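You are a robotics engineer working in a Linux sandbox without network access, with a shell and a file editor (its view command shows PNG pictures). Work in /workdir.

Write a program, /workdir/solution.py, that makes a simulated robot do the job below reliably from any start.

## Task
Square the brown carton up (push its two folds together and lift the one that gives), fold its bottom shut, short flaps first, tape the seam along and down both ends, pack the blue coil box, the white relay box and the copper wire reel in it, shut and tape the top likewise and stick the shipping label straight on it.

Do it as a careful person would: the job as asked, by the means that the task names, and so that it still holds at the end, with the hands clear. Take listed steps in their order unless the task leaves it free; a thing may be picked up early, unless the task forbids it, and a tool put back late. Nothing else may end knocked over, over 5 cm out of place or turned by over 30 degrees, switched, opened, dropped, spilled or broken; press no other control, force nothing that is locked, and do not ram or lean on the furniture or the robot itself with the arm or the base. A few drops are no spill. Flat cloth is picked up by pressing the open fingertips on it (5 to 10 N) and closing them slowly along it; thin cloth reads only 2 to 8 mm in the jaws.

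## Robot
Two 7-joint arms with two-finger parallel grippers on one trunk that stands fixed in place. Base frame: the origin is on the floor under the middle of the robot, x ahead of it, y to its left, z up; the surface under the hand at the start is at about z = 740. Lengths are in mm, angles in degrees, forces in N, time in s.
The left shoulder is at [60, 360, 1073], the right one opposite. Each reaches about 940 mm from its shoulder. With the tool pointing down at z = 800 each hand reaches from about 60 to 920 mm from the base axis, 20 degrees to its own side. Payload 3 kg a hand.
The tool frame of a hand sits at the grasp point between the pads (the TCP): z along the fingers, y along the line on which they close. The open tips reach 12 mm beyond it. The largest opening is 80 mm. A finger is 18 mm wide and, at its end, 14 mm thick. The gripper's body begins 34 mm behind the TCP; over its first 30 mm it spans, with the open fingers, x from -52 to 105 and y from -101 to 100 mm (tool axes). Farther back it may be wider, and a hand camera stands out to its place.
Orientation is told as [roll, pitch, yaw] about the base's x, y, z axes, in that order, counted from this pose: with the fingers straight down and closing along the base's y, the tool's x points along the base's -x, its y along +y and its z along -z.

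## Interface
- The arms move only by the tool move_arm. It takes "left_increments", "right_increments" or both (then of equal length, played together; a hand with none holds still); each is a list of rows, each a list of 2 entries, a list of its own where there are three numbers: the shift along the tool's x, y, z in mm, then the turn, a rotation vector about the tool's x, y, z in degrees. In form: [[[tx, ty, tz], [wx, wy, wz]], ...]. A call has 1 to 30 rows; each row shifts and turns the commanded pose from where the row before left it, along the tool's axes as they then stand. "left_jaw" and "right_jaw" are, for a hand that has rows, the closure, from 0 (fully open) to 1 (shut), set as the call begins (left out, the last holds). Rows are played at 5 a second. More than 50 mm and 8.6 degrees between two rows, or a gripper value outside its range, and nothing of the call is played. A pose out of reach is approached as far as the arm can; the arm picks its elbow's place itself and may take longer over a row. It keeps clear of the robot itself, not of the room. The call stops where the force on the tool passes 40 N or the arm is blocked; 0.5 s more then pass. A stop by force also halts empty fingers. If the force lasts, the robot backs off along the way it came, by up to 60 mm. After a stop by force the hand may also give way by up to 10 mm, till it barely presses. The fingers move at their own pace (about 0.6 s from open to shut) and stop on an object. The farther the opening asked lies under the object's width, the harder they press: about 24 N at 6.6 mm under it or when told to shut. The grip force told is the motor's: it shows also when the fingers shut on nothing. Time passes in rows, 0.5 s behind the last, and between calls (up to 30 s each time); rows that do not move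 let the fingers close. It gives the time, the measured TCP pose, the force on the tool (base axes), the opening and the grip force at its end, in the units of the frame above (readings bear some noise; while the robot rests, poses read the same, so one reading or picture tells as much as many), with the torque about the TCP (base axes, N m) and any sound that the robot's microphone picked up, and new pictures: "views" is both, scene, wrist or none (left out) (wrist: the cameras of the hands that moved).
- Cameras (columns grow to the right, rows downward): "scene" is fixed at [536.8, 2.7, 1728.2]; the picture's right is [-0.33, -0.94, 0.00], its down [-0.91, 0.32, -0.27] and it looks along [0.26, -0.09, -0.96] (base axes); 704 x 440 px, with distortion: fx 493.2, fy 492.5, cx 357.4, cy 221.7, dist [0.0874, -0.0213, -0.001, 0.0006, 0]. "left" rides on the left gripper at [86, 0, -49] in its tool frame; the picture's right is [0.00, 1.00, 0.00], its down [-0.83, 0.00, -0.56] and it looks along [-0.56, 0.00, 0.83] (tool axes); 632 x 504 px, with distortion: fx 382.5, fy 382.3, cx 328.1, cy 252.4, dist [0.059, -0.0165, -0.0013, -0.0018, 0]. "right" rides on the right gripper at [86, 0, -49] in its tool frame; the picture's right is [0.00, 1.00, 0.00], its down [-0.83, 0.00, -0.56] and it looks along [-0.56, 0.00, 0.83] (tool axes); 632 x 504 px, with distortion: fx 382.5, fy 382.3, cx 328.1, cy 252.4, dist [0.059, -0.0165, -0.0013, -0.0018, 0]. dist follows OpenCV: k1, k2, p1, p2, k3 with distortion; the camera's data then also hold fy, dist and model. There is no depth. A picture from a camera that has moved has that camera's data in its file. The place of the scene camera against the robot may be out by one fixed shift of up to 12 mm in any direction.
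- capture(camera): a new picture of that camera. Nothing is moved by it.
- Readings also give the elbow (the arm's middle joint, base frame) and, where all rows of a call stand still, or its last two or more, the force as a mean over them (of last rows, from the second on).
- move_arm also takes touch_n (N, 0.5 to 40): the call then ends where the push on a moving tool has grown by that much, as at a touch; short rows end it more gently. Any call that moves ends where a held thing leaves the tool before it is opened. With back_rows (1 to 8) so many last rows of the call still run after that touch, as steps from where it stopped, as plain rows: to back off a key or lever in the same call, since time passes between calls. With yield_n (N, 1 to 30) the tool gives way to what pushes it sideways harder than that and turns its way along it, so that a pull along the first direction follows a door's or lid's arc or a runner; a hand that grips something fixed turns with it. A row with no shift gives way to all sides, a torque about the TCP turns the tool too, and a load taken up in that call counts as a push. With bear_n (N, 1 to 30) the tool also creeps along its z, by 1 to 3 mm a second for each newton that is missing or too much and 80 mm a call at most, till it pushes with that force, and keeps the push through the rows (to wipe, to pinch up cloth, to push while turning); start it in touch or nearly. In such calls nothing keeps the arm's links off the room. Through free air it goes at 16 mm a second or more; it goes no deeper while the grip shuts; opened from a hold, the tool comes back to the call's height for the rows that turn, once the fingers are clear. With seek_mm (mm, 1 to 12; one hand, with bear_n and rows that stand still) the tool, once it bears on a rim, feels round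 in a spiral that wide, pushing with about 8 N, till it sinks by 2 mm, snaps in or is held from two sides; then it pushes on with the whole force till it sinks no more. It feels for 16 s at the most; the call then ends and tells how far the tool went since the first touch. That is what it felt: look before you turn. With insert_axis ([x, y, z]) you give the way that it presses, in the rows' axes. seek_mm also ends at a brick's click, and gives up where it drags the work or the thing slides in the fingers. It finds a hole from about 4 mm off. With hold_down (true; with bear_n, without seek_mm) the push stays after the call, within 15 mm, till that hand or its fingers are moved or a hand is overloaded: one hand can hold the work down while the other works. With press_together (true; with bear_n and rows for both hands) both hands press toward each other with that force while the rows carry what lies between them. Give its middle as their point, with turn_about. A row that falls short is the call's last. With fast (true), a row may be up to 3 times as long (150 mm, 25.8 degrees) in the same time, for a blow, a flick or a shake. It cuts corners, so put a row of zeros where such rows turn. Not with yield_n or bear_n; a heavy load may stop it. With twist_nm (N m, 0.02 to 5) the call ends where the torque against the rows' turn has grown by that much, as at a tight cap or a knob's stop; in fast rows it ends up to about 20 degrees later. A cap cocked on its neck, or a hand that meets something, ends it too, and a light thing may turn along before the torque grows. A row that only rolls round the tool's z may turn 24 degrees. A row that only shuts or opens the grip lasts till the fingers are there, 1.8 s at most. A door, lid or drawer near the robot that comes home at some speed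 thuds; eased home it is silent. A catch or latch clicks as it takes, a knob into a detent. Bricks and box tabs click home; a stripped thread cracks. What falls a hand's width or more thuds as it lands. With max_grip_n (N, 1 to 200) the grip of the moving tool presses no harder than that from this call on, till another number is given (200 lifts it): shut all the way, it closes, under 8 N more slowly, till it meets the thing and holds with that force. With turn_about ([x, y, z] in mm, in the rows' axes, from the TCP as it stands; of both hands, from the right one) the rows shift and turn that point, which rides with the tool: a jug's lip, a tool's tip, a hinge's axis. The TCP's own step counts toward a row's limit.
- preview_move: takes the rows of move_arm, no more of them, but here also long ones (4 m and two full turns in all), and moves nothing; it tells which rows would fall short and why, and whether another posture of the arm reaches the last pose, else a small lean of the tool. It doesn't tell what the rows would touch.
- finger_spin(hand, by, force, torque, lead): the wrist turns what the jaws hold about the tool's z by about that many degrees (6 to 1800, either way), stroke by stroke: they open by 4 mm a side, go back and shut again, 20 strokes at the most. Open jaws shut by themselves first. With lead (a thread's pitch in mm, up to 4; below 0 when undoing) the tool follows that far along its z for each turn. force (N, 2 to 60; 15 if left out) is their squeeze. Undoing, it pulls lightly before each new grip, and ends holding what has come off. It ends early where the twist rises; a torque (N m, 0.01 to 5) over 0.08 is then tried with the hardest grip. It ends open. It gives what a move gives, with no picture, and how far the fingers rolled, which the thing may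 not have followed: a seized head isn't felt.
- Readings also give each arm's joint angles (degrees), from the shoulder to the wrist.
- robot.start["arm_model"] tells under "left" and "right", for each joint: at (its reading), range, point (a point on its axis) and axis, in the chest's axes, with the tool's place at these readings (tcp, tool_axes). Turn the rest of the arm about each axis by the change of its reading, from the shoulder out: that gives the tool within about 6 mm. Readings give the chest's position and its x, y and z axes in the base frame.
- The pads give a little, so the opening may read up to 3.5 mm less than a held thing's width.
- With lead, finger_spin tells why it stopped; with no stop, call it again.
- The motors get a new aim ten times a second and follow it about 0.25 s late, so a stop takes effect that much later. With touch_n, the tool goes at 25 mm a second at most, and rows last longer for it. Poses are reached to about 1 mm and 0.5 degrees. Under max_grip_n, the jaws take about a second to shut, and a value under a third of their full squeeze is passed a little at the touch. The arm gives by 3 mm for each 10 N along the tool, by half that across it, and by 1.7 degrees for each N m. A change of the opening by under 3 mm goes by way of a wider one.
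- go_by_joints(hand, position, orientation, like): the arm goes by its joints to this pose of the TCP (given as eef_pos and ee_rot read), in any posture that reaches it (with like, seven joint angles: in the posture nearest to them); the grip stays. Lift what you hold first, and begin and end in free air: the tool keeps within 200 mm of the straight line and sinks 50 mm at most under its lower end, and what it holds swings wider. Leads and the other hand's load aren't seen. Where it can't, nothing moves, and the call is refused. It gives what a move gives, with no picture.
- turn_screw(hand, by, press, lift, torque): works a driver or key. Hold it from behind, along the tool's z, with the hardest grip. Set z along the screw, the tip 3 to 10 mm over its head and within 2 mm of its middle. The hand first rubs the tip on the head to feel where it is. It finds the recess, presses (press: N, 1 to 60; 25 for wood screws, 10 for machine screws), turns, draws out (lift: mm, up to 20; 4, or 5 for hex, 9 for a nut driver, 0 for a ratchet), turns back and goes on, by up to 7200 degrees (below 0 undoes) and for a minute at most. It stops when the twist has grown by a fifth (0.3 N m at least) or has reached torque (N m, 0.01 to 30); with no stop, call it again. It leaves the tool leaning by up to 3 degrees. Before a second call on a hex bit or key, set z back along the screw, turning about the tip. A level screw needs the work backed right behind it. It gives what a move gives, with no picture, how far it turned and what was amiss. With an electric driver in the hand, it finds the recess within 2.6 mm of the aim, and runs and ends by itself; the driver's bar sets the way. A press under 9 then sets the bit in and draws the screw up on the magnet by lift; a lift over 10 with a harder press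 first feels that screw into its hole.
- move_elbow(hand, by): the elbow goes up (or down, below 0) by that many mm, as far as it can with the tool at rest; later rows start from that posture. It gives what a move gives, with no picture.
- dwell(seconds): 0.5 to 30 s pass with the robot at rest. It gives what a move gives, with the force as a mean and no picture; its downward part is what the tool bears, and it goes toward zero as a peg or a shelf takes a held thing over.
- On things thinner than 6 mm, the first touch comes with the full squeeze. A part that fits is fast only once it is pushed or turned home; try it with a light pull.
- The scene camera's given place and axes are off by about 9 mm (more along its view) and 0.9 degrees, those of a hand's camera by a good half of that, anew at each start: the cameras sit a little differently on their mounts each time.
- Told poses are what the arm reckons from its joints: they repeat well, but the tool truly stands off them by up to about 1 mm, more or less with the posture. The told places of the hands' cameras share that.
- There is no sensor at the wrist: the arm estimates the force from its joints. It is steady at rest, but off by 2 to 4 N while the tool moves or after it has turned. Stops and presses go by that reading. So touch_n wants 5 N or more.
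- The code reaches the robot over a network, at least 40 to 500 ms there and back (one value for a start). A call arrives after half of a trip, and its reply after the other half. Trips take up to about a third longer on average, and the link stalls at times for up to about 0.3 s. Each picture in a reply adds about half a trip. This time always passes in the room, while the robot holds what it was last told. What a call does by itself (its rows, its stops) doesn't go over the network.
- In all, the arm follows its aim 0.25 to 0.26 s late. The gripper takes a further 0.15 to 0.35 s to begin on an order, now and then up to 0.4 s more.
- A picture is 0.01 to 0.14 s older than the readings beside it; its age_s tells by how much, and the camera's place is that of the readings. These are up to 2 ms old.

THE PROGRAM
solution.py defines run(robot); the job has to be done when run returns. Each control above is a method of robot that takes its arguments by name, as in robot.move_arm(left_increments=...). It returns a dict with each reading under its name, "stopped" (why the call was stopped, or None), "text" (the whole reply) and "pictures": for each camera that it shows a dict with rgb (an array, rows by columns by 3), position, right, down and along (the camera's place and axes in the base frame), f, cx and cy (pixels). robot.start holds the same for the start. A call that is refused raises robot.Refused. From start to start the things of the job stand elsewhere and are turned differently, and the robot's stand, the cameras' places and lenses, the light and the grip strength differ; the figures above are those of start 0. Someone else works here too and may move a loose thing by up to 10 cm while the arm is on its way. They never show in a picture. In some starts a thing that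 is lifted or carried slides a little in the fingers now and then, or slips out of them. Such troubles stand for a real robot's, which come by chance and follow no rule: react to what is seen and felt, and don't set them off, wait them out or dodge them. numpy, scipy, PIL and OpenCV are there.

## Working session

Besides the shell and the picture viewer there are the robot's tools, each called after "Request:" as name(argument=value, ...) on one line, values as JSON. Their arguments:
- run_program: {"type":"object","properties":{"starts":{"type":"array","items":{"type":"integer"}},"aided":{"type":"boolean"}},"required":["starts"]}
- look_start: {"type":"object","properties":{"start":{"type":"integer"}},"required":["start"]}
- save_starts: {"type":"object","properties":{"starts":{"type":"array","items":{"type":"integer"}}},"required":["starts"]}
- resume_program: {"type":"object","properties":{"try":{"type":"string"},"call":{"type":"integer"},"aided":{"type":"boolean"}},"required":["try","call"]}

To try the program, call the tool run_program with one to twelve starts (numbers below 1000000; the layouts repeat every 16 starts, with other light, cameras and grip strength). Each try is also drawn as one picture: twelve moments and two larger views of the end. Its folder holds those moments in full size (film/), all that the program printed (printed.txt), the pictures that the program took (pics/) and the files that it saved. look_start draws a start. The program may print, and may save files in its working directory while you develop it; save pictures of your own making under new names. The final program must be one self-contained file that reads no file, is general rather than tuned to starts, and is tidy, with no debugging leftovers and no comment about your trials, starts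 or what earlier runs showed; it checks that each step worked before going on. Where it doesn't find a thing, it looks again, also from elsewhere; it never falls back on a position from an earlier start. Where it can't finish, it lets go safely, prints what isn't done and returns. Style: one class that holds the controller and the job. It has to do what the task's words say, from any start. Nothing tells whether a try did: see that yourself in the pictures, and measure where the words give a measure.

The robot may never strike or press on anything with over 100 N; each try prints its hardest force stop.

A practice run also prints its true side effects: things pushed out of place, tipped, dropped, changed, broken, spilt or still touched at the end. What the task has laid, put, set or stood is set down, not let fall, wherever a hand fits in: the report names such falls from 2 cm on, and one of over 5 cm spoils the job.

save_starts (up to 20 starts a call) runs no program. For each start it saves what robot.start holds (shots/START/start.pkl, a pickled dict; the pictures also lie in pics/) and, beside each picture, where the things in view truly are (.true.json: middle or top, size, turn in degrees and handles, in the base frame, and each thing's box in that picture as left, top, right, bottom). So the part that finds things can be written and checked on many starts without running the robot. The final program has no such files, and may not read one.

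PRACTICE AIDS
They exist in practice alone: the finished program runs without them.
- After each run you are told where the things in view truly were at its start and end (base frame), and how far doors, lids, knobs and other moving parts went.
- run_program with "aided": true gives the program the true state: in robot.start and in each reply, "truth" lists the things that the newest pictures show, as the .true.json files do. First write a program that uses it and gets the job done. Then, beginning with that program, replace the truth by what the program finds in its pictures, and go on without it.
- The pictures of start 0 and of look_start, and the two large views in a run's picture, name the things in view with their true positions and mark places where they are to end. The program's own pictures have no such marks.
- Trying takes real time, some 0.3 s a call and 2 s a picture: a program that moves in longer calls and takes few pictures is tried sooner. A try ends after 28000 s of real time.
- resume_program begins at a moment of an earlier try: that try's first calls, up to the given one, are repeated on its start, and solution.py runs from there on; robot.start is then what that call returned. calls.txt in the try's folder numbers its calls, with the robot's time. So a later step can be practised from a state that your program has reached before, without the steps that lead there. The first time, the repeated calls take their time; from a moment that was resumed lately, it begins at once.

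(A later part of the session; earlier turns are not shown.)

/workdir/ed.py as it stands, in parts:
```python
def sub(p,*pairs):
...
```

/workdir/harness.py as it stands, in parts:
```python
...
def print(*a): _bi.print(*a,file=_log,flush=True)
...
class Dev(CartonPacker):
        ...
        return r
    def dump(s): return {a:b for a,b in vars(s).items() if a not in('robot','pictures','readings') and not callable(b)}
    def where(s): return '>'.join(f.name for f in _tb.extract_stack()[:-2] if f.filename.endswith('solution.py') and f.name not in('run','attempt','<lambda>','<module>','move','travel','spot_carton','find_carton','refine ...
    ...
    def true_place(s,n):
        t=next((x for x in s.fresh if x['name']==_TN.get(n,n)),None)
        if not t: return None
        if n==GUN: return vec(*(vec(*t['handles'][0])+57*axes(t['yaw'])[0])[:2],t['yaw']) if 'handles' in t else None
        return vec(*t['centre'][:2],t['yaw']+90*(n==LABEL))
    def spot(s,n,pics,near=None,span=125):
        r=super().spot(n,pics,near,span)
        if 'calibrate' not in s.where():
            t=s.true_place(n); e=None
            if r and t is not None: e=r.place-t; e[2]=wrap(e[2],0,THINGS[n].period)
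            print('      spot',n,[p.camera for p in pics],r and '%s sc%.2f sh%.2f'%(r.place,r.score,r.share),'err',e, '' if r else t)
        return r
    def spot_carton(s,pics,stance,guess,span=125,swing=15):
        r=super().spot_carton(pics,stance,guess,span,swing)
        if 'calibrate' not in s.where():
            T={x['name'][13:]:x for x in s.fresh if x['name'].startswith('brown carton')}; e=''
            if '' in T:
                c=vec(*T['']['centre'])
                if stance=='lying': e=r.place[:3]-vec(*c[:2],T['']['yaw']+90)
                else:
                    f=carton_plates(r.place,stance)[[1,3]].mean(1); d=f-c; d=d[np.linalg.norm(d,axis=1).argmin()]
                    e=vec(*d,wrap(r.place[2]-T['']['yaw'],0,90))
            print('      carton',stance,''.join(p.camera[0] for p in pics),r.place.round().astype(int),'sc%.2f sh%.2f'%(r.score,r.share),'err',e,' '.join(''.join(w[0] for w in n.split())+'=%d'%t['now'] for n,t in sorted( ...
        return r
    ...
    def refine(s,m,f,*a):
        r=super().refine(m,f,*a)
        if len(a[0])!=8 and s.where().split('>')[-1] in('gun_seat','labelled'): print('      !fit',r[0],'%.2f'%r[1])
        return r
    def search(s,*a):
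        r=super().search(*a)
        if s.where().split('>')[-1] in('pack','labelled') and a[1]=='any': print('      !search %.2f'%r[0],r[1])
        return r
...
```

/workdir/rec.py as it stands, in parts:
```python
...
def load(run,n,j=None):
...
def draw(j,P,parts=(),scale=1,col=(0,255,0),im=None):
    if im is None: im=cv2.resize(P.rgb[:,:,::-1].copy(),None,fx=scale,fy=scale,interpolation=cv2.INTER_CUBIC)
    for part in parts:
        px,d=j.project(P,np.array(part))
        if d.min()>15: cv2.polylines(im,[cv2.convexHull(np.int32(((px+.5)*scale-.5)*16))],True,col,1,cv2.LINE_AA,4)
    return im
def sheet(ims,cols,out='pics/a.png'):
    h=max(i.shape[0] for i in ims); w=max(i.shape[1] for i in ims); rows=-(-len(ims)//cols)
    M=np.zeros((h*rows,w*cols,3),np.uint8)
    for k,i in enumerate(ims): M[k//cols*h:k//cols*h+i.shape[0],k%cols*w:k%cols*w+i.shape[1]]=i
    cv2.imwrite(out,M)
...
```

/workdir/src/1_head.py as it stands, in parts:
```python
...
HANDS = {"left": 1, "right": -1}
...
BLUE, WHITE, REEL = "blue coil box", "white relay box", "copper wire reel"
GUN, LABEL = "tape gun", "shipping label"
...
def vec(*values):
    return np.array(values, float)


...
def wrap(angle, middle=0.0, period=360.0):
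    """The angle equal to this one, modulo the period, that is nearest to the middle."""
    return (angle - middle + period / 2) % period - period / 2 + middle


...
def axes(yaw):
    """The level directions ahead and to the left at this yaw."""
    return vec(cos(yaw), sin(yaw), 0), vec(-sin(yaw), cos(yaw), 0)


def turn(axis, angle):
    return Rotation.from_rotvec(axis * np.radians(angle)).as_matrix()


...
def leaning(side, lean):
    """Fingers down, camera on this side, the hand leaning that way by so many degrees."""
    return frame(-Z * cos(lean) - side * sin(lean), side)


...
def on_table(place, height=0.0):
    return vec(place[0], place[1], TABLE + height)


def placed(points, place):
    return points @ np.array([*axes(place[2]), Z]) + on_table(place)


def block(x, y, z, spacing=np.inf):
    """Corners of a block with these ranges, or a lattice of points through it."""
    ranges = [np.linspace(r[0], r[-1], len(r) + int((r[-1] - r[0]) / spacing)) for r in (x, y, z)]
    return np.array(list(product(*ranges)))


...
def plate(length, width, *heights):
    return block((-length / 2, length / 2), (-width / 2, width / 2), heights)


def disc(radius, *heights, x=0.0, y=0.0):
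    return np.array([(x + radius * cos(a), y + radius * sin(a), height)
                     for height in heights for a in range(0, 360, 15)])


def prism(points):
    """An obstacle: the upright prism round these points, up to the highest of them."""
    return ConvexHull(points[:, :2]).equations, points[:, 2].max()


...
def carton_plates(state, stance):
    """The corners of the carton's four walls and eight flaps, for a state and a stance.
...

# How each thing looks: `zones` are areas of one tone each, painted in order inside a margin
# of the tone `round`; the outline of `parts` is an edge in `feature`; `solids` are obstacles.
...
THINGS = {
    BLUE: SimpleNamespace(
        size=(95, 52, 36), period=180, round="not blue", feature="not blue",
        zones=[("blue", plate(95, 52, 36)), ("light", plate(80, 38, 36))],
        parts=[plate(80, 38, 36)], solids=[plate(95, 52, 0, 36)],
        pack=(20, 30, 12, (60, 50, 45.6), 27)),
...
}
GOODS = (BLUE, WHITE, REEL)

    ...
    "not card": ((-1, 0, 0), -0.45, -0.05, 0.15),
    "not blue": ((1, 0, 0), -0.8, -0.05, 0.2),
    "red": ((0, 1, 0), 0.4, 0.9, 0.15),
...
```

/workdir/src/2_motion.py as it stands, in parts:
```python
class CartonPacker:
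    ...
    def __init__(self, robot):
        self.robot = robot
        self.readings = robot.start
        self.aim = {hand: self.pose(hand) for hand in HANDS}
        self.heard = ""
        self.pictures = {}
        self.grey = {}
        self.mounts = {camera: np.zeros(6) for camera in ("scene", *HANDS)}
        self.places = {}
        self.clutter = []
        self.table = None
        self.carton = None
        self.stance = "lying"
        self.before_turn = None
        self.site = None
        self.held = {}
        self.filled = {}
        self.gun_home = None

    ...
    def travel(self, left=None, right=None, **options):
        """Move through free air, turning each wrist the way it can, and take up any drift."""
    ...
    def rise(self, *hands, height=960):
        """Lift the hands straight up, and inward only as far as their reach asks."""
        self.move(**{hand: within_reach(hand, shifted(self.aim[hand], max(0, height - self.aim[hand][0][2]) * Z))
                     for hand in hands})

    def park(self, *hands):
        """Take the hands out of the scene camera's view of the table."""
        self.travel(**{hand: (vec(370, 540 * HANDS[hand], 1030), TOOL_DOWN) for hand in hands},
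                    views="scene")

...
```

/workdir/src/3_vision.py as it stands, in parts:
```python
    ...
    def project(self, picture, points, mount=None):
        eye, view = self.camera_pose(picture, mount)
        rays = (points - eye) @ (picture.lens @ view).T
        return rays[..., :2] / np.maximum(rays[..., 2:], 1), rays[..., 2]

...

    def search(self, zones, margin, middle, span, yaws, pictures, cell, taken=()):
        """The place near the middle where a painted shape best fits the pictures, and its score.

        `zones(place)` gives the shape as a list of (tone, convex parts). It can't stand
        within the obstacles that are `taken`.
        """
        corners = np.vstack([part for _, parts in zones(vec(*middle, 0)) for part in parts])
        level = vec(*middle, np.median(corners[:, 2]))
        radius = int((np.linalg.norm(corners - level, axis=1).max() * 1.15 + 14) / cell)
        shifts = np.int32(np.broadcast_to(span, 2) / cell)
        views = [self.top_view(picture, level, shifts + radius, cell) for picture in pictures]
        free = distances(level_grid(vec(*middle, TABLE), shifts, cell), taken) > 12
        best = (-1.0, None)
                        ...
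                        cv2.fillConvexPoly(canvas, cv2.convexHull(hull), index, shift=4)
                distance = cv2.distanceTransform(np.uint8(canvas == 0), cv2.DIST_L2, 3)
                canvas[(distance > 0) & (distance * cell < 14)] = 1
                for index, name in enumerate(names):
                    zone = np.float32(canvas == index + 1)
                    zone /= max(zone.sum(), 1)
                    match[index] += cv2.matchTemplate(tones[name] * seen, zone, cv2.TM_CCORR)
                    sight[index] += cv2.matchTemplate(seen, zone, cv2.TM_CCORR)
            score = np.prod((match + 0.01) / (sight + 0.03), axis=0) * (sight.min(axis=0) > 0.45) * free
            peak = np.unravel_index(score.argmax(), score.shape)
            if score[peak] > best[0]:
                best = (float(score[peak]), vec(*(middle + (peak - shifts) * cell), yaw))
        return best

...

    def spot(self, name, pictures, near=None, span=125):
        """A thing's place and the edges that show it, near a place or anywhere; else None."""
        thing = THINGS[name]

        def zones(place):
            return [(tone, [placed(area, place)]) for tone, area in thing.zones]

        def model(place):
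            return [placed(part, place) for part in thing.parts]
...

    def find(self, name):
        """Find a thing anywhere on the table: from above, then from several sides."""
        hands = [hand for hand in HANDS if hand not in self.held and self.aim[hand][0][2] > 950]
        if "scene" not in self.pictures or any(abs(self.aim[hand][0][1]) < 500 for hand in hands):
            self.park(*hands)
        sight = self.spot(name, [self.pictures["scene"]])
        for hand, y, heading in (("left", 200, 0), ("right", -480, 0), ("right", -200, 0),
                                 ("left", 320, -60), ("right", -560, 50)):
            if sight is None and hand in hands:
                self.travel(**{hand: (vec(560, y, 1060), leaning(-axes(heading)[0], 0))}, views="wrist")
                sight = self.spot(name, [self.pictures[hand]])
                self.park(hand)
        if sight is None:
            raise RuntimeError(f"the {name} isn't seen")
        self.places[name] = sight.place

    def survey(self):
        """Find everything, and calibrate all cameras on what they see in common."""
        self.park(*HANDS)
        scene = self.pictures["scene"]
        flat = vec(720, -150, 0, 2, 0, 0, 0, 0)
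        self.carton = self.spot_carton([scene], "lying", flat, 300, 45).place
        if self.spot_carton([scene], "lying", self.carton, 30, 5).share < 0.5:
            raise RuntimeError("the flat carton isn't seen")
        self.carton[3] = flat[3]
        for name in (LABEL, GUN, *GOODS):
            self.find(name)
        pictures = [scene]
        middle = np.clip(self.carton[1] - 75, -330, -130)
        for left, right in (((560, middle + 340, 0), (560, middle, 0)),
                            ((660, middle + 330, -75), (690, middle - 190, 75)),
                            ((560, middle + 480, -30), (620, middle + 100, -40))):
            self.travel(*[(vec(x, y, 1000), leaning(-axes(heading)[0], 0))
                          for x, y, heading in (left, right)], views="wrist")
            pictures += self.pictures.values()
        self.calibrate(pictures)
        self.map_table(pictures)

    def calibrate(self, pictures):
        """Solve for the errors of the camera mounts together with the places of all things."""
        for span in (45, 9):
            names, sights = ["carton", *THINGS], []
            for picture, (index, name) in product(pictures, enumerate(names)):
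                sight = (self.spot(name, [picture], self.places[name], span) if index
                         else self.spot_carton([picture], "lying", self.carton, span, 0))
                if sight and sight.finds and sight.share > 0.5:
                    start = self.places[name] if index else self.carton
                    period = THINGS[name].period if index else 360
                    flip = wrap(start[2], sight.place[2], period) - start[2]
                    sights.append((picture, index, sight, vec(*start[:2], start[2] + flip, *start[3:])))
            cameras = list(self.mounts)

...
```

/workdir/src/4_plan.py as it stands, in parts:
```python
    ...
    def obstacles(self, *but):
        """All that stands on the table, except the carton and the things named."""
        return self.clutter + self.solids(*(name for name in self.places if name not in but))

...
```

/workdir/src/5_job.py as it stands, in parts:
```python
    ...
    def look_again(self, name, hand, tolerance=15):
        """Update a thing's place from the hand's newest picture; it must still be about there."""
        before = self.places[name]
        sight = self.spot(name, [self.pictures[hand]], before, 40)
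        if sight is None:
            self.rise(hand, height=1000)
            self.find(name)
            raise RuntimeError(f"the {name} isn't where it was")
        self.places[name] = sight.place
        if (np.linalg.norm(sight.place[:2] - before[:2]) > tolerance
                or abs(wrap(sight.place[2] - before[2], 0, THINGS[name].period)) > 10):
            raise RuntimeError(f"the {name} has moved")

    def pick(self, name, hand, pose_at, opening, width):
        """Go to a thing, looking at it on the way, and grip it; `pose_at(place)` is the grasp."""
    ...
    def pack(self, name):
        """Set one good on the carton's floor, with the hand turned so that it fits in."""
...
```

View /workdir/pics/a.png

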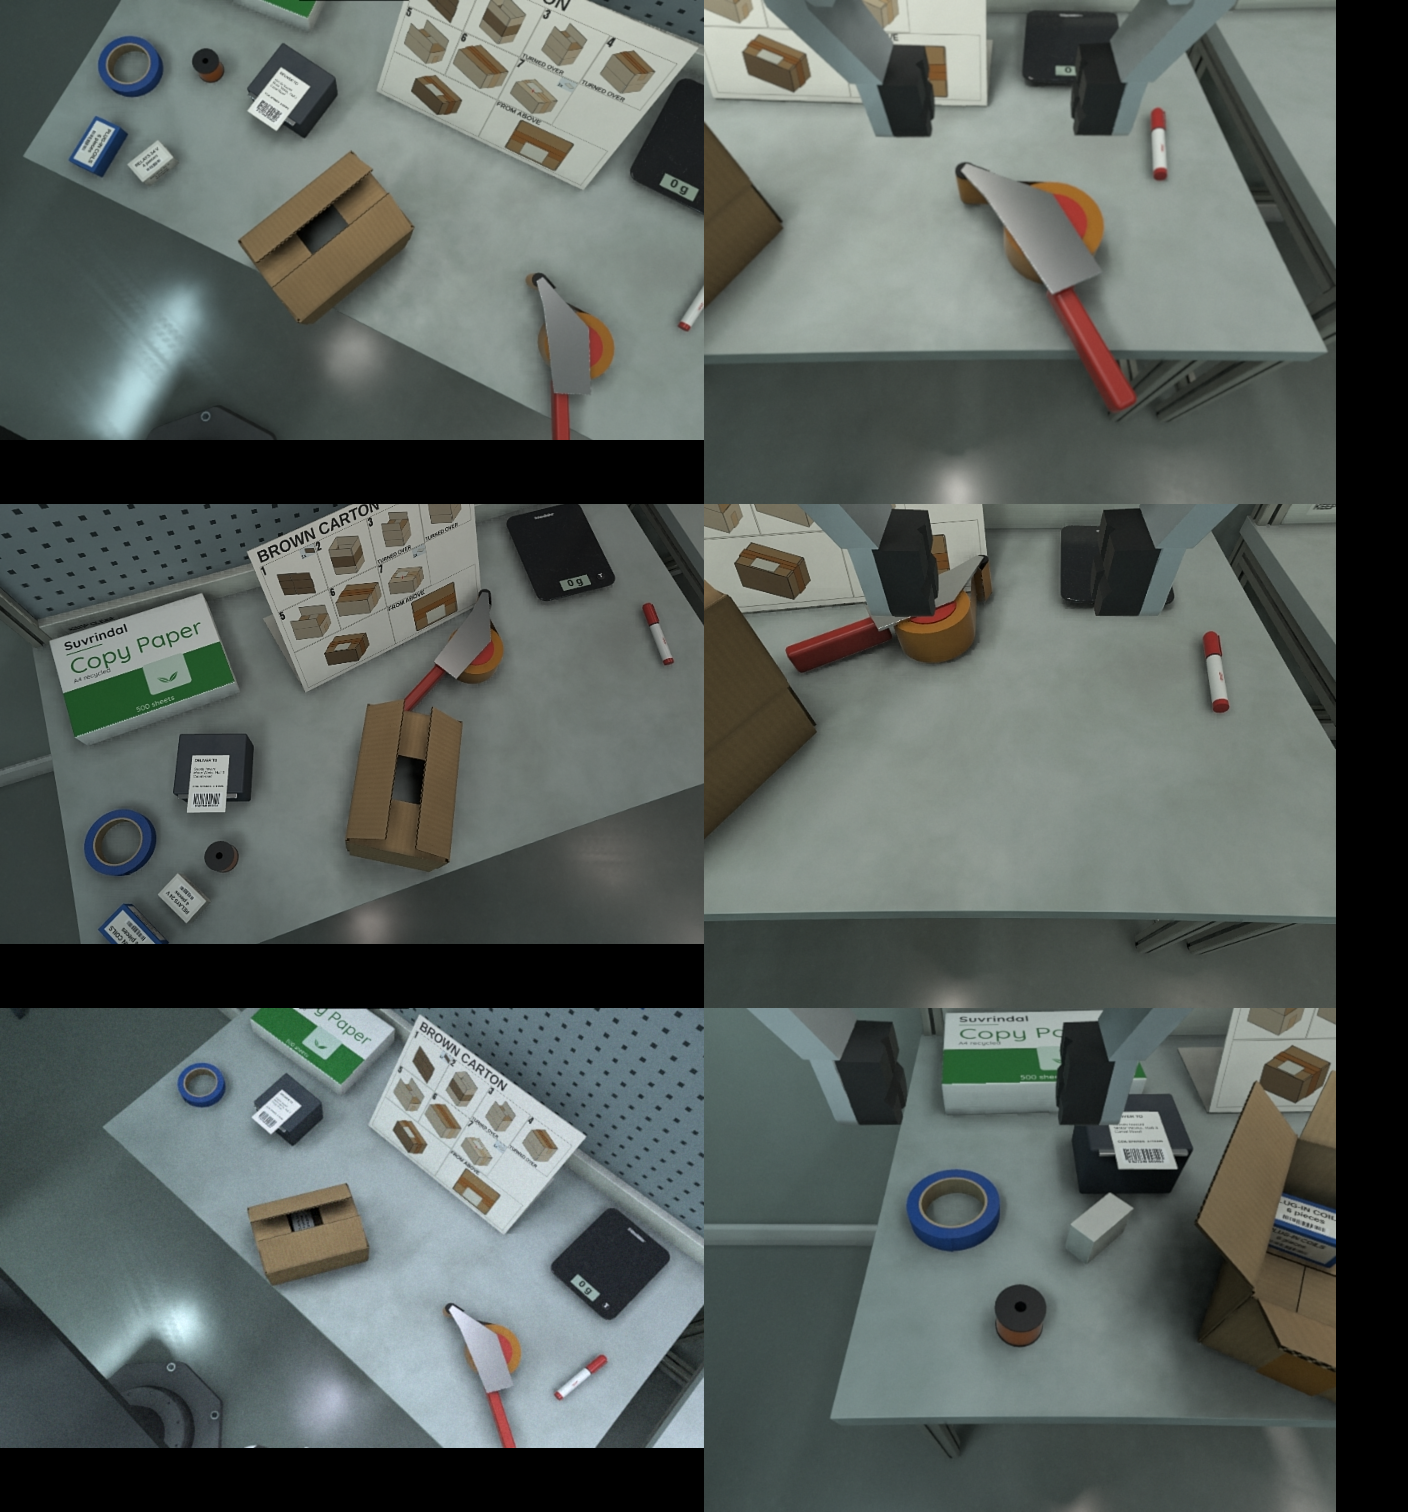

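```bash
cd /workdir; cat > t2.py <<'E'
from rec import *
ims=[]
def crop(j,P,pt,r=90,sc=3):
    px,d=j.project(P,vec(*pt)[None]); u,v=np.int32(px[0]); r=int(r*P.lens[0,0]/d[0])
    im=cv2.getRectSubPix(np.ascontiguousarray(P.rgb[:,:,::-1]),(2*r,2*r),(float(u),float(v)))
    im=cv2.resize(im,(300,300),interpolation=cv2.INTER_CUBIC)
    return im if P.camera=='scene' else im[::-1,::-1]
for run in ('066_start36','066_start39'):
  for name in GOODS:
    for n in (3,4,5):
        j=load(run,n)
        if 'left' in j.pictures and name in j.truth: ims.append(crop(j,j.pictures['left'],j.truth[name]['centre'],70))
        if len(ims)%2==0 and n>3: break
j=load('066_start36',226); ims.append(crop(j,j.pictures['left'],(750,85,762),70))
j=load('066_start36',225); ims.append(crop(j,j.pictures['scene'],(750,85,762),70))
sheet(ims,5)
E
./py t2.py
```

```text
(no output)
```

View /workdir/pics/a.png

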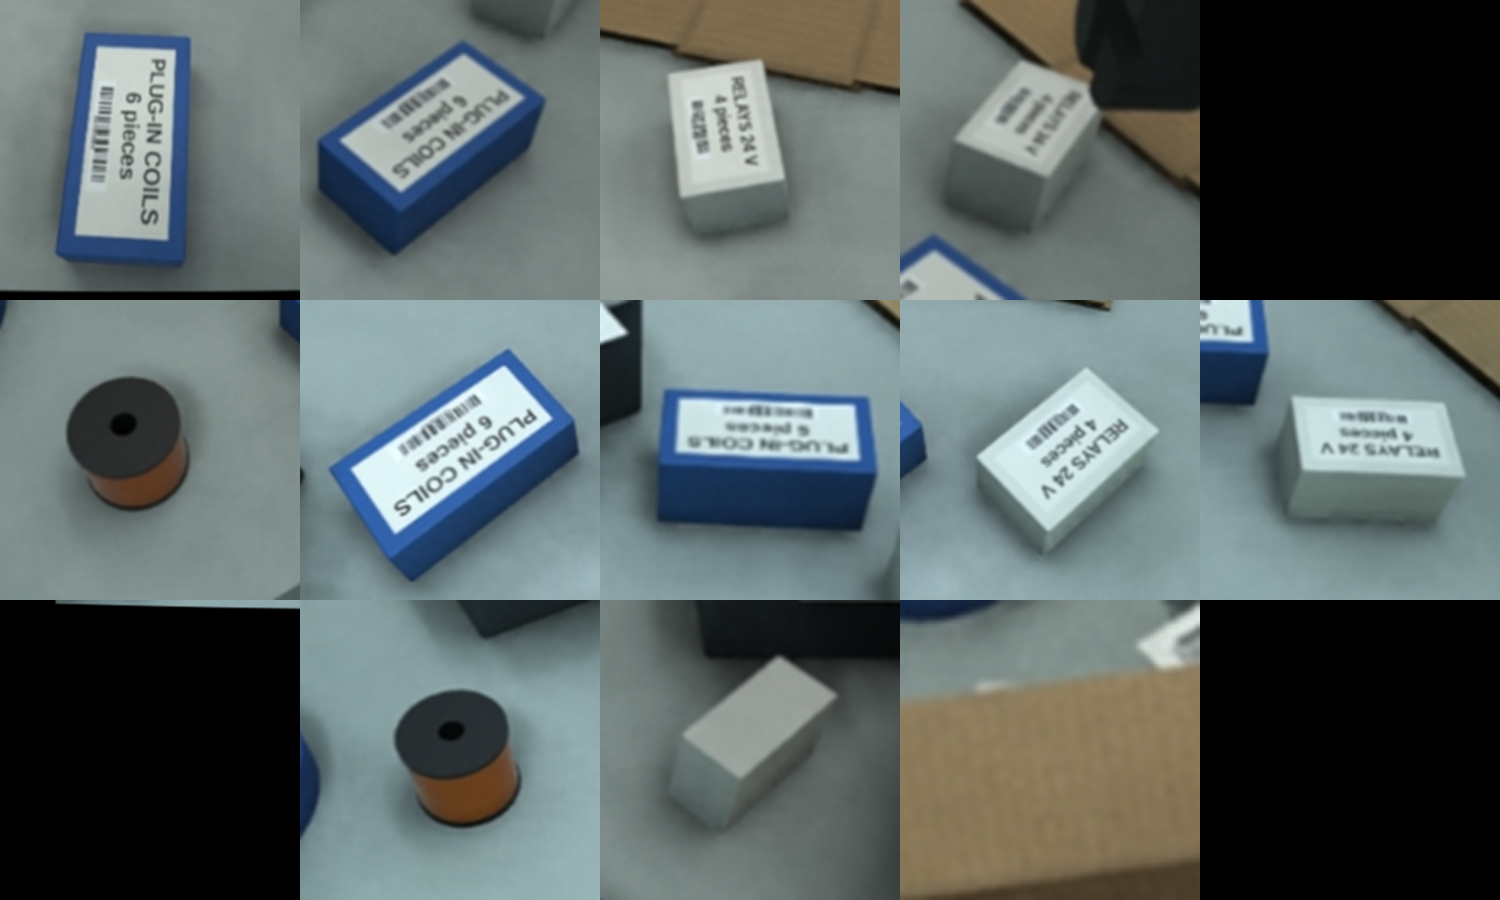

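```bash
cd /workdir; for f in runs/0[3-6]*/log.txt; do grep -H "left the tool" $f | grep -v FAILED | cut -c1-130; done; ls runs | cut -c1-3 | uniq -c | awk '$1>3' | tr '\n' ' '
```

```text
runs/051_start4/log.txt: 21  81.1 make_room>arrange>shift_good>set_down>rise r[ 739 -107  871] e1.0 F[-1  0  1] w0.0 T-0.08 el1215
runs/051_start4/log.txt:Trying to make room: stopped in row 3 (right hand): the held thing left the tool; the commanded pose is no
runs/058_start2/log.txt: 11  50.9 make_room>arrange>shift_good>set_down l[675  59 874] e227.5 F[ 0 -1  1] w0.0   STOP stopped in r
runs/058_start2/log.txt:Trying to make room: stopped in row 3 (left hand): the held thing left the tool; the commanded pose is now
runs/058_start2/log.txt:206 569.6 pack>rise l[777 144 941] e0.6 F[1 1 1] w0.0 thud  STOP stopped in row 5 (left hand): the held th
runs/059_start1/log.txt:202 572.2 pack>rise l[672 274 942] e0.6 F[ 1 -1 -1] w0.0   STOP stopped in row 5 (left hand): the held thi
runs/059_start1/log.txt:237 652.9 pack l[684  84 941] e273.2 F[ 0  0 -2] w0.0 thud  STOP stopped in row 11 (left hand): the held t
runs/059_start11/log.txt:240 621.2 pack>rise l[676 349 941] e0.9 F[-1 -2 -2] w0.0   STOP stopped in row 5 (left hand): the held th
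runs/059_start12/log.txt:125 346.8 seal>put_gun_back r[ 783 -446 1037] e58.2 F[-1  1 -3] w0.0 thud  STOP stopped in row 30 (right 
runs/060_start20/log.txt: 21  85.1 make_room>arrange>shift>set_down>rise r[ 740 -109  871] e0.3 F[ 0  1 -2] w0.0   STOP stopped in
runs/060_start20/log.txt:Trying to make room: stopped in row 3 (right hand): the held thing left the tool; the commanded pose is n
runs/060_start20/log.txt:212 595.6 pack l[692  90 941] e209.8 F[0 0 0] w0.0 thud  STOP stopped in row 8 (left hand): the held thin
runs/060_start22/log.txt:259 749.9 seal>put_gun_back r[ 748 -520 1016] e93.4 F[1 0 2] w0.0   STOP stopped in row 3 (right hand): t
runs/060_start24/log.txt:258 729.4 let_go>put_gun_back r[ 738 -207 1111] e413.0 F[ 2 -4  3] w0.0   STOP stopped in row 7 (right ha
runs/060_start24/log.txt:Taking the right hand away: stopped in row 7 (right hand): the held thing left the tool; the commanded po
runs/060_start25/log.txt:190 566.8 pack l[706  26 941] e222.0 F[ 1  1 -2] w0.0 thud  STOP stopped in row 17 (left hand): the held 
runs/066_start30/log.txt: 91 275.0 seal>take_gun r[ 766 -431 1041] e275.4 F[ 0  0 -1] w0.0 thud PIC STOP stopped in row 12 (right 
runs/066_start30/log.txt:124 349.8 seal>take_gun r[ 769 -448 1029] e304.8 F[-1  0  0] w0.0  PIC STOP stopped in row 10 (right hand
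runs/066_start33/log.txt:109 313.9 seal>take_gun r[ 753 -417 1074] e226.8 F[1 2 0] w0.0 thud PIC STOP stopped in row 16 (right han
runs/066_start36/log.txt:216 596.5 pack l[709 140 942] e255.6 F[0 1 3] w0.0 thud  STOP stopped in row 3 (left hand): the held thin
runs/066_start39/log.txt:237 659.5 seal>take_gun r[ 735 -562  971] e362.5 F[ 0  0 -2] w0.0  PIC STOP stopped in row 1 (right hand)
      6 048       4 049       4 050       4 051       4 053       4 054       4 058      12 059      12 060      12 066 
```

```bash
cd /workdir; cat ed.py; grep -n "THINGS" src/*.py harness.py dry.py pdraw.py | cut -c1-170
```

```text
def sub(p,*pairs):
    import glob
    p=glob.glob('/workdir/src/%s*'%p)[0] if len(p)==1 else '/workdir/'+p
    s=open(p).read()
    for a,b in zip(pairs[::2],pairs[1::2]):
        try:
            if isinstance(a,tuple):
                i=s.index(a[0]); k=s.index(a[1],i) if a[1] else len(s); s=s[:i]+b+s[k:]
            else:
                s.index(a); s=s.replace(a,b)
        except ValueError: print('NOT FOUND',p,repr(a)[:150])
    open(p,'w').write(s)
src/1_head.py:364:THINGS = {
src/3_vision.py:201:        thing = THINGS[name]
src/3_vision.py:388:            names, sights = ["carton", *THINGS], []
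src/3_vision.py:394:                    period = THINGS[name].period if index else 360
src/3_vision.py:413:            for name, shift in zip(THINGS, x[21:].reshape(-1, 3)):
src/3_vision.py:432:                     *(placed(solid, self.places[name]) for name in THINGS for solid in THINGS[name].solids)):
src/4_plan.py:4:        return [prism(placed(solid, self.places[name])) for name in names for solid in THINGS[name].solids]
src/4_plan.py:54:        ahead = axes(wrap(place[2], grasp.heading, THINGS[name].period))[0]
src/4_plan.py:55:        height = THINGS[name].size[2] - grasp.depth
src/4_plan.py:71:                                    opening=THINGS[name].size[1] + 22)
src/4_plan.py:86:        return self.grasps(name, place, [("left", *THINGS[name].pack[:3])],
src/4_plan.py:90:        near_end = (THINGS[name].size[0] / 2 - 20) * (name != REEL)
src/4_plan.py:97:        outline = block(*((-size / 2, size / 2) for size in THINGS[name].size[:2]), (0,), 15)
src/4_plan.py:104:        if clearance(keep_free, [prism(placed(THINGS[name].solids[0], place))]) < 12 + margin:
src/4_plan.py:116:        start, thing = self.places[name], THINGS[name]
src/4_plan.py:152:        position = at_tip(on_table(place, THINGS[name].size[2]), rotation)[0]
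src/5_job.py:13:                or abs(wrap(sight.place[2] - before[2], 0, THINGS[name].period)) > 10):
src/5_job.py:47:        hand, thing = grasp.hand, THINGS[name]
src/5_job.py:507:        thing = THINGS[name]
harness.py:47:            if r and t is not None: e=r.place-t; e[2]=wrap(e[2],0,THINGS[n].period)
pdraw.py:20:        for so in THINGS[n].solids*(n in j.places): cv2.polylines(im,[cv2.convexHull(q(placed(so,j.places[n])))],True,col)
```

```bash
cd /workdir; ./show.py 066_start31 -a 0-12 | cut -c1-200; cat pdraw.py; cat dry.py
```

```text
--- 066_start31
== 0 find the things call 0 t 0.0 cpu 0
 1 3.2 survey>park l[370 540 1031] e0.7 F[-3 -1 0] w80.0 r[370 -540 1030] e0.7 F[2 -1 -2] w80.0 PIC
 lying s [663 -223 4 2 0 0 0 0] sc0.91 sh0.97 err [-15.2 -12.7 1.1] bbf=0
 lying s [663 -223 4 2 0 0 0 0] sc0.91 sh0.97 err [-15.2 -12.7 1.1] bbf=0
 spot label S [809.1 60.5 32.3] sc0.90 sh0.88 err [-17.9 -11.5 0.3]
 spot tape gun S [708.9 -618.5 5.8] sc0.69 sh0.87 err None
 spot blue S [680.8 70.3 23.4] sc0.79 sh0.83 err [-17.2 -13.7 0.4]
 spot white S [649.3 -51.4 10.4] sc0.63 sh0.83 err [-15.7 -12.4 0.4]
 spot reel S [992.8 -563.6 0] sc0.71 sh0.74 err [323.8 -762.6 0]
 2 8.8 survey l[561 43 1001] e1.2 F[-1 1 0] w80.0 r[561 -298 1000] e1.3 F[0 -1 -2] w80.0 PIC
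 3 11.9 survey l[661 33 1001] e1.3 F[-1 2 2] w80.0 r[691 -488 1000] e1.1 F[1 -2 0] w80.0 PIC
 4 16.2 survey l[560 183 1001] e0.9 F[-1 2 0] w80.0 r[621 -198 1000] e1.4 F[1 0 -2] w80.0 PIC
 mounts {'scene': array([-8 , 2.2, -6.8, 0.2, 0.6, -0.5]), 'left': array([-4.2, 3.4, -3.9, -0.1, -0.3, 0.8]), 'right': array([-0.3, 4.5, -6.6, -0.5, -0.6, -0])}
== 1 make room call 4 t 16.2 cpu 17
 site [678 -170 8] room 13 spare 24 table (array([548., -860]), array([1020., 448])) clutter 2
Trying to make room: there is no room to arrange the goods
 5 47.4 let_go>rise l[561 183 1020] e1.0 F[-2 -1 -1] w80.0
 6 48.3 let_go>rise r[621 -198 1020] e1.0 F[-1 2 -2] w80.0
 site [678 -170 8] room 13 spare 24 table (array([548., -860]), array([1020., 448])) clutter 2
Trying to make room: there is no room to arrange the goods
 7 79.2 let_go>rise l[561 183 1041] e1.7 F[-2 2 1] w80.0
 8 80.0 let_go>rise r[621 -198 1040] e1.1 F[1 -1 -1] w80.0
 site [678 -170 8] room 13 spare 24 table (array([548., -860]), array([1020., 448])) clutter 2
Trying to make room: there is no room to arrange the goods
 9 110.9 let_go>rise l[561 183 1061] e1.5 F[-1 2 0] w80.0
 10 111.8 let_go>rise r[621 -198 1060] e1.0 F[2 2 -1] w80.0
 site [678 -170 8] room 13 spare 24 table (array([548., -860]), array([1020., 448])) clutter 2
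Trying to make room: there is no room to arrange the goods
 11 142.7 let_go>rise l[561 183 1081] e1.3 F[-3 3 -2] w80.0
 12 143.6 let_go>rise r[621 -198 1080] e1.1 F[1 2 -3] w80.0
 site [678 -170 8] room 13 spare 24 table (array([548., -860]), array([1020., 448])) clutter 2
Trying to make room: there is no room to arrange the goods
from rec import *
def layout(L):
    d={}
    for s in(L,L+16):
        for f in glob.glob(f'shots/{s}/pics/*.true.json'):
            for t in json.load(open(f))['things']: d[t['name']]=t
    j=CartonPacker(NS(start=pickle.load(open(f'shots/{L}/start.pkl','rb'))))
    for n in(*GOODS,LABEL): j.places[n]=vec(*d[n]['centre'][:2],d[n]['yaw']+90*(n==LABEL))
    c=d['brown carton']; j.carton=vec(*c['centre'][:2],c['yaw']+90,2,0,0,0,0)
    g=d.get('red tape gun'); j.places[GUN]=vec(*(vec(*g['handles'][0])+57*axes(g['yaw'])[0])[:2],g['yaw']) if g else vec(725,j.carton[1]-385,j.carton[2]+5)
    G=json.load(open('guns.json'))
    if not g and str(L) in G: j.places[GUN]=vec(*G[str(L)])
    m=d.get('masking tape',{'centre':[790,c['centre'][1]+520]})['centre']; j.clutter=[prism(placed(disc(62,35),vec(*m[:2],0)))]; j.table=vec(m[0]-240,-900),vec(1080,m[1]+90)
    return j
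def pic(j,pts=(),S=.6):
    im=np.full((int(520*S),int(900*S),3),255,np.uint8); q=lambda p:np.int32(np.stack([(500-p[...,1])*S,(1000-p[...,0])*S],-1))
    for P,col in pts:
        for u in q(P): cv2.circle(im,tuple(map(int,u)),1,col)
    for n,col in zip((*GOODS,LABEL,GUN),((255,0,0),(0,160,0),(0,120,255),(0,0,0),(0,0,255))):
        for so in THINGS[n].solids*(n in j.places): cv2.polylines(im,[cv2.convexHull(q(placed(so,j.places[n])))],True,col)
    cv2.polylines(im,[cv2.convexHull(q(carton_plates(j.carton,j.stance).reshape(-1,3)))],True,(0,90,160))
    cv2.polylines(im,[cv2.convexHull(q(carton_plates(vec(*WORK,90,-62,-62,-62,-62),'upright').reshape(-1,3)))],True,(160,90,160))
    cv2.rectangle(im,tuple(map(int,q(j.table[0]))),tuple(map(int,q(j.table[1]))),(0,0,0))
    g=level_grid(vec(760,50,TABLE),(120,220),2.); 
    for u in q(g[abs(distances(g,j.clutter))<1]): im[min(u[1],im.shape[0]-1),u[0]]=0
    return im
if __name__=='__main__':
    ims=[]
    for L in map(int,sys.argv[1:]):
        j=layout(L); j.site=j.choose_site(); a=j.opening_room(j.site)[0]; b=j.working_room()
        ims.append(pic(j,[(a[a[:,2]<TABLE+65],(180,180,255)),(b[b[:,2]<TABLE+65],(180,220,180))]))
    sheet(ims,2)
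from pdraw import *
import traceback,collections,rec
from scipy.spatial import cKDTree
class Dry(CartonPacker):
    def pose(s,h): return s.aim[h] if hasattr(s,'aim') else super().pose(h)
    def force(s,h): return vec(0,20*HANDS[h],20)
    def opening(s,h): return s.jaw[h]
    def call(s,c,**k): return {'stopped':None}
    def unwind(s,*h): pass
    def look_again(s,n,h,t=0): pass
    def find(s,n): pass
    def find_carton(s): return s.carton
    def taped(s): s.tp=not getattr(s,"tp",True); s.view_carton(); return s.tp
    def gun_seat(s): return 0*Z,np.eye(3)
    def search(s,*a): return 1,None
    def labelled(s): s.lb=not getattr(s,"lb",True); return s.lb
    def contents(s): return 0
    def squeeze(s,y): return 10
    def grip(s,h,o): s.jaw[h]=o or s.w; return s.jaw[h]
    def pick(s,n,h,p,o,w): s.w=w; super().pick(n,h,p,o,w); s.w=3
    def move(s,left=None,right=None,jaws=None,**k):
        s.jaw.update(jaws or {}); P={h:[p] if isinstance(p,tuple) else list(p) for h,p in(('left',left),('right',right)) if p is not None}
        f=[f for f in traceback.extract_stack() if f.filename=='<string>' and f.name not in('move','travel','rise','grip','roll')][-1]; w='%s:%d'%(f.name,f.lineno)
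        for i in range(max(map(len,P.values()))):
            a=dict(s.aim)
            for h in P: s.aim[h]=P[h][min(i,len(P[h])-1)]
            for t in(.25,.5,.75,1):
                now={h:(a[h][0]+(s.aim[h][0]-a[h][0])*t,a[h][1]@Rotation.from_rotvec(Rotation.from_matrix(a[h][1].T@s.aim[h][1]).as_rotvec()*t).as_matrix()) for h in HANDS}
                pts={h:hand_points([now[h]],round(s.jaw[h])) for h in HANDS}
                for h in P:
                    s.rec(w,h[0]+' reach',spare_reach(h,now[h])); s.rec(w,h[0]+' feeder',clearance(pts[h],s.solids(LABEL)) if LABEL in s.places else 99); s.rec(w,h[0]+' table',pts[h][:,2].min()-TABLE+8)
                    s.rec(w,h[0]+' goods',clearance(pts[h],s.solids(*[g for g in GOODS if g in s.places])+s.clutter)+(50 if f.name in('pick','set_down','pack') else 0))
                    if 'right' not in s.held: s.rec(w,h[0]+' gun',clearance(pts[h],s.solids(GUN))+(50 if f.name in('pick','set_down') else 0))
                s.rec(w,'hands',cKDTree(pts['left']).query(pts['right'])[0].min()-5)
        s.heard="rip snap"; s.pictures={"left":0}; s.readings["right_wrist_torque"]=[.3,.6,0]; return False
    def rec(s,w,k,v): s.R[w,k]=min(s.R.get((w,k),999),v)
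def dry(L,lim=12):
    j0=layout(L); j=Dry(j0.robot); vars(j).update(vars(j0)); j.R={}; j.jaw={'left':80,'right':80}; j.w=3; j.park(*HANDS); j.make_room()
    j.carton[:3]=j.site; j.view_carton(); j.pop_open(j.site); j.view_carton(); j.overfold(j.site,21); j.carton[3]=80
    j.stand_up(); j.seal(); j.turn_over()
    for n in GOODS: j.pack(n)
    j.seal(); j.stick_label()
    return {k:round(v) for k,v in j.R.items() if v<lim}
if __name__=='__main__':
    A=collections.defaultdict(dict)
    for a in sys.argv[1:]:
        if '=' in a: exec(a); continue
        try:
            for k,v in dry(int(a)).items(): A[k][a]=v
        except RuntimeError as e: print(a,e)
    for k,v in A.items(): print(*k,*(['%s:%d'%x for x in v.items()] if len(set(v.values()))>1 or len(v)<3 else ['all',*set(v.values())]))
```

```bash
cd /workdir; ./py rec.py 066_start31 2 1 1:s 4:l
```

```text
(no output)
```

View /workdir/pics/a.png

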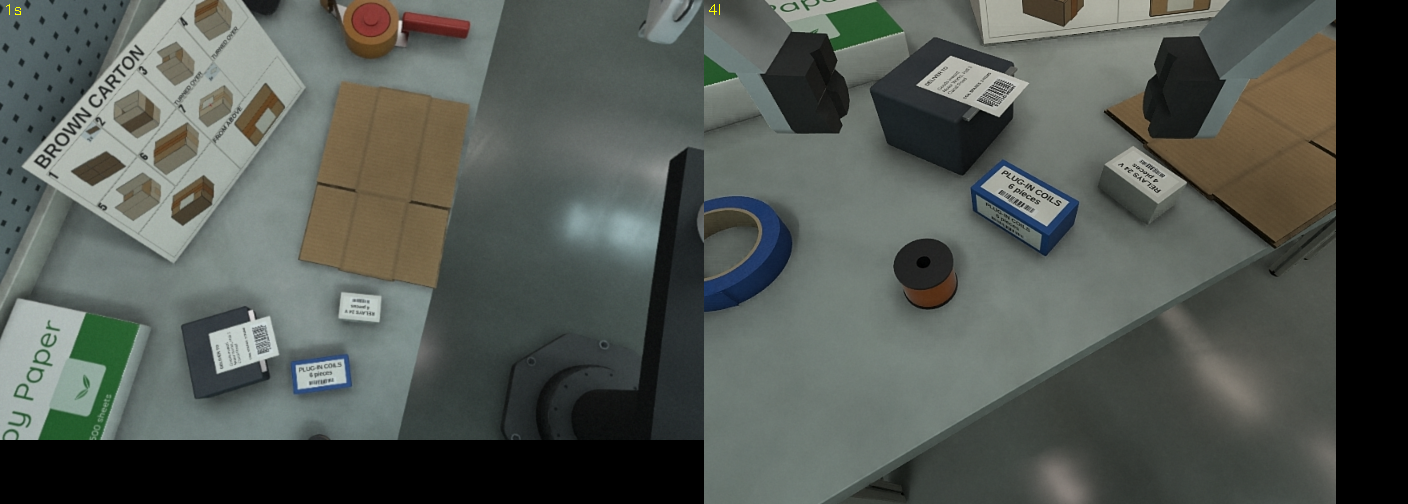

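```bash
cd /workdir; cat > /tmp/e.py <<'E'
from ed import sub
sub('1', ('# How each thing looks:','GOODS = '), '''def good(size, zones, part, feature, margin, period=180):
    outline = disc(size[0] / 2, 0, size[2]) if period == 1 else plate(*size[:2], 0, size[2])
    return SimpleNamespace(size=size, period=period, zones=zones, margin=margin, parts=[part],
                           feature=feature, solids=[outline], presses=(0,))


def plain_box(colour, *size):
    """A box that has fallen so that its printed top isn't up."""
    top, whole = plate(*size), plate(*size[:2], 0, size[2])
    if colour == "white":
        return good(size, [("white", top)], top, "bright", "table")
    return good(size, [("any", whole), ("blue", top)], whole, "blue", "not blue")


# The forms in which each thing may lie, the usual one first. `zones` are areas of one tone each,
# painted in order inside a `margin`; the outline of `parts` is an edge in `feature`; `solids` are
# obstacles; `size` is that of the part that is gripped; `presses` are places to slide it by.
FORMS = {
    BLUE: [good((95, 52, 36), [("blue", plate(95, 52, 36)), ("light", plate(80, 38, 36))],
                plate(80, 38, 36), "not blue", "not blue"),
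           plain_box("blue", 95, 36, 52), plain_box("blue", 95, 52, 36)],
    WHITE: [good((70, 45, 34), [("white", plate(70, 45, 34)), ("print", plate(48, 26, 34))],
                 plate(70, 45, 34), "bright", "table"),
            plain_box("white", 70, 34, 45), plain_box("white", 70, 45, 34)],
    REEL: [good((50, 50, 40), [("dark", disc(25, 40))], disc(25, 40), "dark", "not dark", 1),
           good((50, 40, 50), [("any", plate(50, 40, 5, 45)), ("card", plate(26, 20, 45))],
                disc(23, -17, 17)[:, [0, 2, 1]] + 25 * Z, "card", "not card")],
    GUN: [SimpleNamespace(  # its place is that of the grip on its handle
        size=(40, 22.5, 42), period=360, margin="not red", feature="red", presses=(0, -50, -95),
        zones=[("card", disc(52, 52, x=74, y=26.5)), ("red", disc(35, 53, x=74, y=26.5)),
               ("red", block((-110, 8), (-10, 10), (43,)))],
        parts=[disc(35.5, 53, x=74, y=26.5), block((-116, 14), (-10, 10), (15, 42))],
        solids=[disc(54, 0, 58, x=74, y=26.5), block((-116, 30), (-11, 40), (0, 44)),
                block((110, 192), (-50, 10), (0, 58))]),
        SimpleNamespace(  # face down; its place is near the end of its handle
        size=(40, 22.5, 28), period=360, margin="not red", feature="red", presses=(85, 45, 0),
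        zones=[("card", disc(52, 52, x=169, y=-26.5)), ("any", block((100, 280), (-45, 45), (60,))),
               ("not card", block((125, 200), (-25, 5), (58,))), ("red", block((-15, 90), (-10, 10), (33,)))],
        parts=[block((-21, 109), (-10, 10), (-13.4, 13.4)) @ turn(Y, 6) + 15 * Z],
        solids=[disc(54, 0, 62, x=169, y=-26.5), block((-21, 125), (-40, 11), (0, 44)),
                block((205, 287), (-10, 50), (0, 70))])],
    LABEL: [SimpleNamespace(  # its yaw points from its free end into the feeder
        period=360, margin="any", feature="bright",
        zones=[("dark", block((-14, 92), (-58, 58), (74.6,))), ("light", plate(100, 64, 74.6))],
        parts=[plate(100, 64, 74.6)],
        solids=[block((-26, 96), (-61, 61), (0, 75)), plate(100, 64, 0, 75)])],
}

# How each good is packed: the hand's lean, the grip's shift from the middle and its depth, the
# fingers' place (s, w) in the carton, their lean along the seam, and the good's height at release.
PACKING = {BLUE: (20, 30, 12, (60, 50), 27, 12.4), WHITE: (20, 15, 12, (-6, 50), 0, 12.6),
           REEL: (-33, 0, 16, (-6, -35), 0, 7.6)}
''',
'GOODS = (BLUE, WHITE, REEL)','GOODS = tuple(PACKING)',
'''    "not blue": ((1, 0, 0), -0.8, -0.05, 0.2),''','''    "blue": ((-1, 0, 0), 0.05, 0.8, 0.2),
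    "not blue": ((1, 0, 0), -0.8, -0.05, 0.2),''')
sub('2','''        self.places = {}
''','''        self.places = {}
        self.forms = {name: forms[0] for name, forms in FORMS.items()}
''')
sub('3',
('    def spot(self, name','    def spot_carton'),'''    def spot(self, name, form, picture, near=None, span=125):
        """A thing's place in this form and the edges that show it, near a place or anywhere; else None."""
        def zones(place):
            return [(tone, [placed(area, place)]) for tone, area in form.zones]

        def model(place):
            return [placed(part, place) for part in form.parts]

        def closer_look(place):
            yaws = place[2] + (np.arange(-8, 9, 2) if form.period > 1 else np.zeros(1))
            score, place = self.search(zones, form.margin, place[:2], 12, yaws, [picture], 1.5)
            spread = vec(10, 10, 6 if form.period > 1 else 0.01)
            place, share, finds = self.refine(model, form.feature, place, spread, [picture], (4, 2))
            place = vec(*place[:2], wrap(place[2], 0, form.period))
            return SimpleNamespace(form=form, place=place, model=model, finds=finds, score=score,
                                   share=share * (score > (0.2 if near is None else 0.12)))

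        yaws = np.arange(0, form.period, 10)
        if near is None:
            taken = self.obstacles(name)
            if self.stance == "upright":
                taken.append(prism(carton_plates(self.carton, self.stance)[:4].reshape(-1, 3)))
            score, place = self.search(zones, form.margin, vec(760, -120), (220, 660), yaws, [picture], 3.0,
                                       taken, 0.75)
        else:
            score, place = self.search(zones, form.margin, near[:2], span, yaws + near[2], [picture], 3.0)
        if score < 0.1:
            return None
        sight = closer_look(place)
        if near is not None and sight.share < 0.8:
            sight = max(sight, closer_look(near), key=lambda sight: sight.share)
        return sight if sight.share > (0.55 if near is None else 0.4) else None

    def recognise(self, name, forms, pictures, *near):
        """Take a thing's form and place from the best sight of it in these pictures; False if there is none."""
        sights = [self.spot(name, form, picture, *near) for form, picture in product(forms, pictures)]
        sight = max(filter(None, sights), key=lambda sight: sight.share + sight.score, default=None)
        if sight:
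            self.forms[name], self.places[name] = sight.form, sight.place
        return bool(sight)

''',
'yaws, pictures, cell, taken=()):','yaws, pictures, cell, taken=(), in_sight=0.45):',
'''        within the obstacles that are `taken`.''','''        within the obstacles that are `taken`, and so much of each zone must be `in_sight`.''',
'(sight.min(axis=0) > 0.45)','(sight.min(axis=0) > in_sight)',
('    def find(self, name)','    def survey'),'''    def find(self, name):
        """Find a thing anywhere on the table: from above, then from several sides, then in other forms."""
        hands = [hand for hand in HANDS if hand not in self.held and self.aim[hand][0][2] > 950]
        if "scene" not in self.pictures or any(abs(self.aim[hand][0][1]) < 500 for hand in hands):
            self.park(*hands)
        pictures, likely = [self.pictures["scene"]], FORMS[name][:1 + (name == GUN)]
        found = self.recognise(name, likely, pictures)
        for hand, y, heading in (("left", 200, 0), ("right", -480, 0), ("right", -200, 0),
                                 ("left", 320, -60), ("right", -560, 50)):
            if not found and hand in hands:
                self.travel(**{hand: (vec(560, y, 1060), leaning(-axes(heading)[0], 0))}, views="wrist")
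                pictures.append(self.pictures[hand])
                found = self.recognise(name, likely, pictures[-1:])
                self.park(hand)
        if not found and not self.recognise(name, FORMS[name][len(likely):], pictures):
            raise RuntimeError(f"the {name} isn't seen")

''',
'["carton", *THINGS]','["carton", *FORMS]',
'self.spot(name, [picture], self.places[name], span)','self.spot(name, self.forms[name], picture, self.places[name], span)',
'THINGS[name].period','self.forms[name].period',
'zip(THINGS,','zip(FORMS,',
'for name in THINGS for solid in THINGS[name].solids','for name, form in self.forms.items() for solid in form.solids')
sub('4','THINGS[name].pack[:3]','PACKING[name][:3]','THINGS[name]','self.forms[name]')
sub('5','THINGS[name]','self.forms[name]',
('        before = self.places[name]\n        sight','    def pick('),'''        form, before = self.forms[name], self.places[name]
        forms = [form] if form is FORMS[name][0] or name == GUN else FORMS[name]
        if not self.recognise(name, forms, [self.pictures[hand]], before, 40):
            self.rise(hand, height=1000)
            self.find(name)
            raise RuntimeError(f"the {name} isn't where it was")
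        shift = self.places[name] - before
        if (self.forms[name].size != form.size if name in GOODS else False) or np.linalg.norm(shift[:2]) > tolerance or abs(wrap(shift[2], 0, form.period)) > 10:
            raise RuntimeError(f"the {name} has moved")

''')
sub('harness.py',('    def spot(s,n','    def spot_carton'),'''    def spot(s,n,f,p,near=None,span=125):
        r=super().spot(n,f,p,near,span)
        if 'calibrate' not in s.where():
            t=s.true_place(n); e=None
            if r and t is not None: e=r.place-t; e[2]=wrap(e[2],0,f.period)
            print('      spot',n,[g is f for g in FORMS[n]].index(True),p.camera,r and '%s sc%.2f sh%.2f'%(r.place,r.score,r.share),'err',e, '' if r else t)
        return r
''',
"def dump(s): return {a:b for a,b in vars(s).items() if a not in('robot','pictures','readings') and not callable(b)}",
"def dump(s): return {**{a:b for a,b in vars(s).items() if a not in('robot','pictures','readings','forms') and not callable(b)},'formno':{n:[g is f for g in FORMS[n]].index(True) for n,f in s.forms.items()}}")
sub('pdraw.py','THINGS[n].solids','j.forms[n].solids')
E
./py /tmp/e.py
cat > t2.py <<'E'
from rec import *
ims=[]
for run,n,name in (('066_start30',132,GUN),('066_start30',135,GUN),('066_start33',117,GUN),('066_start33',120,GUN),('066_start39',245,GUN),('066_start36',226,WHITE)):
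    j=load(run,n); P=list(j.pictures.values())[0]; im=None
    for k,f in enumerate(FORMS[name]):
        r=j.spot(name,f,P); print(run,n,k,r and (r.place,'%.2f %.2f'%(r.score,r.share)))
        if r:
            im=draw(j,P,r.model(r.place),2,im=im); im=draw(j,P,[placed(a,r.place) for _,a in f.zones],2,(255,0,255),im=im); c=j.project(P,on_table(r.place,30)[None]+axes(r.place[2])[0]*(130 if name==GUN else 0))[0][0]*2
    if im is not None: ims.append(cv2.getRectSubPix(im,(520,520),tuple(map(float,c))))
sheet(ims,3)
E
./py t2.py
```

```text
066_start30 132 0 None
066_start30 132 1 None
066_start30 135 0 None
066_start30 135 1 None
066_start33 117 0 None
066_start33 117 1 None
066_start33 120 0 None
066_start33 120 1 None
066_start39 245 0 None
066_start39 245 1 (array([ 645.7, -710.2,   57.5]), '0.85 0.62')
066_start36 226 0 None
066_start36 226 1 (array([750.5,  84.5, -46.8]), '0.71 0.85')
066_start36 226 2 (array([756.9,  78.9, -52.3]), '0.59 0.64')
```

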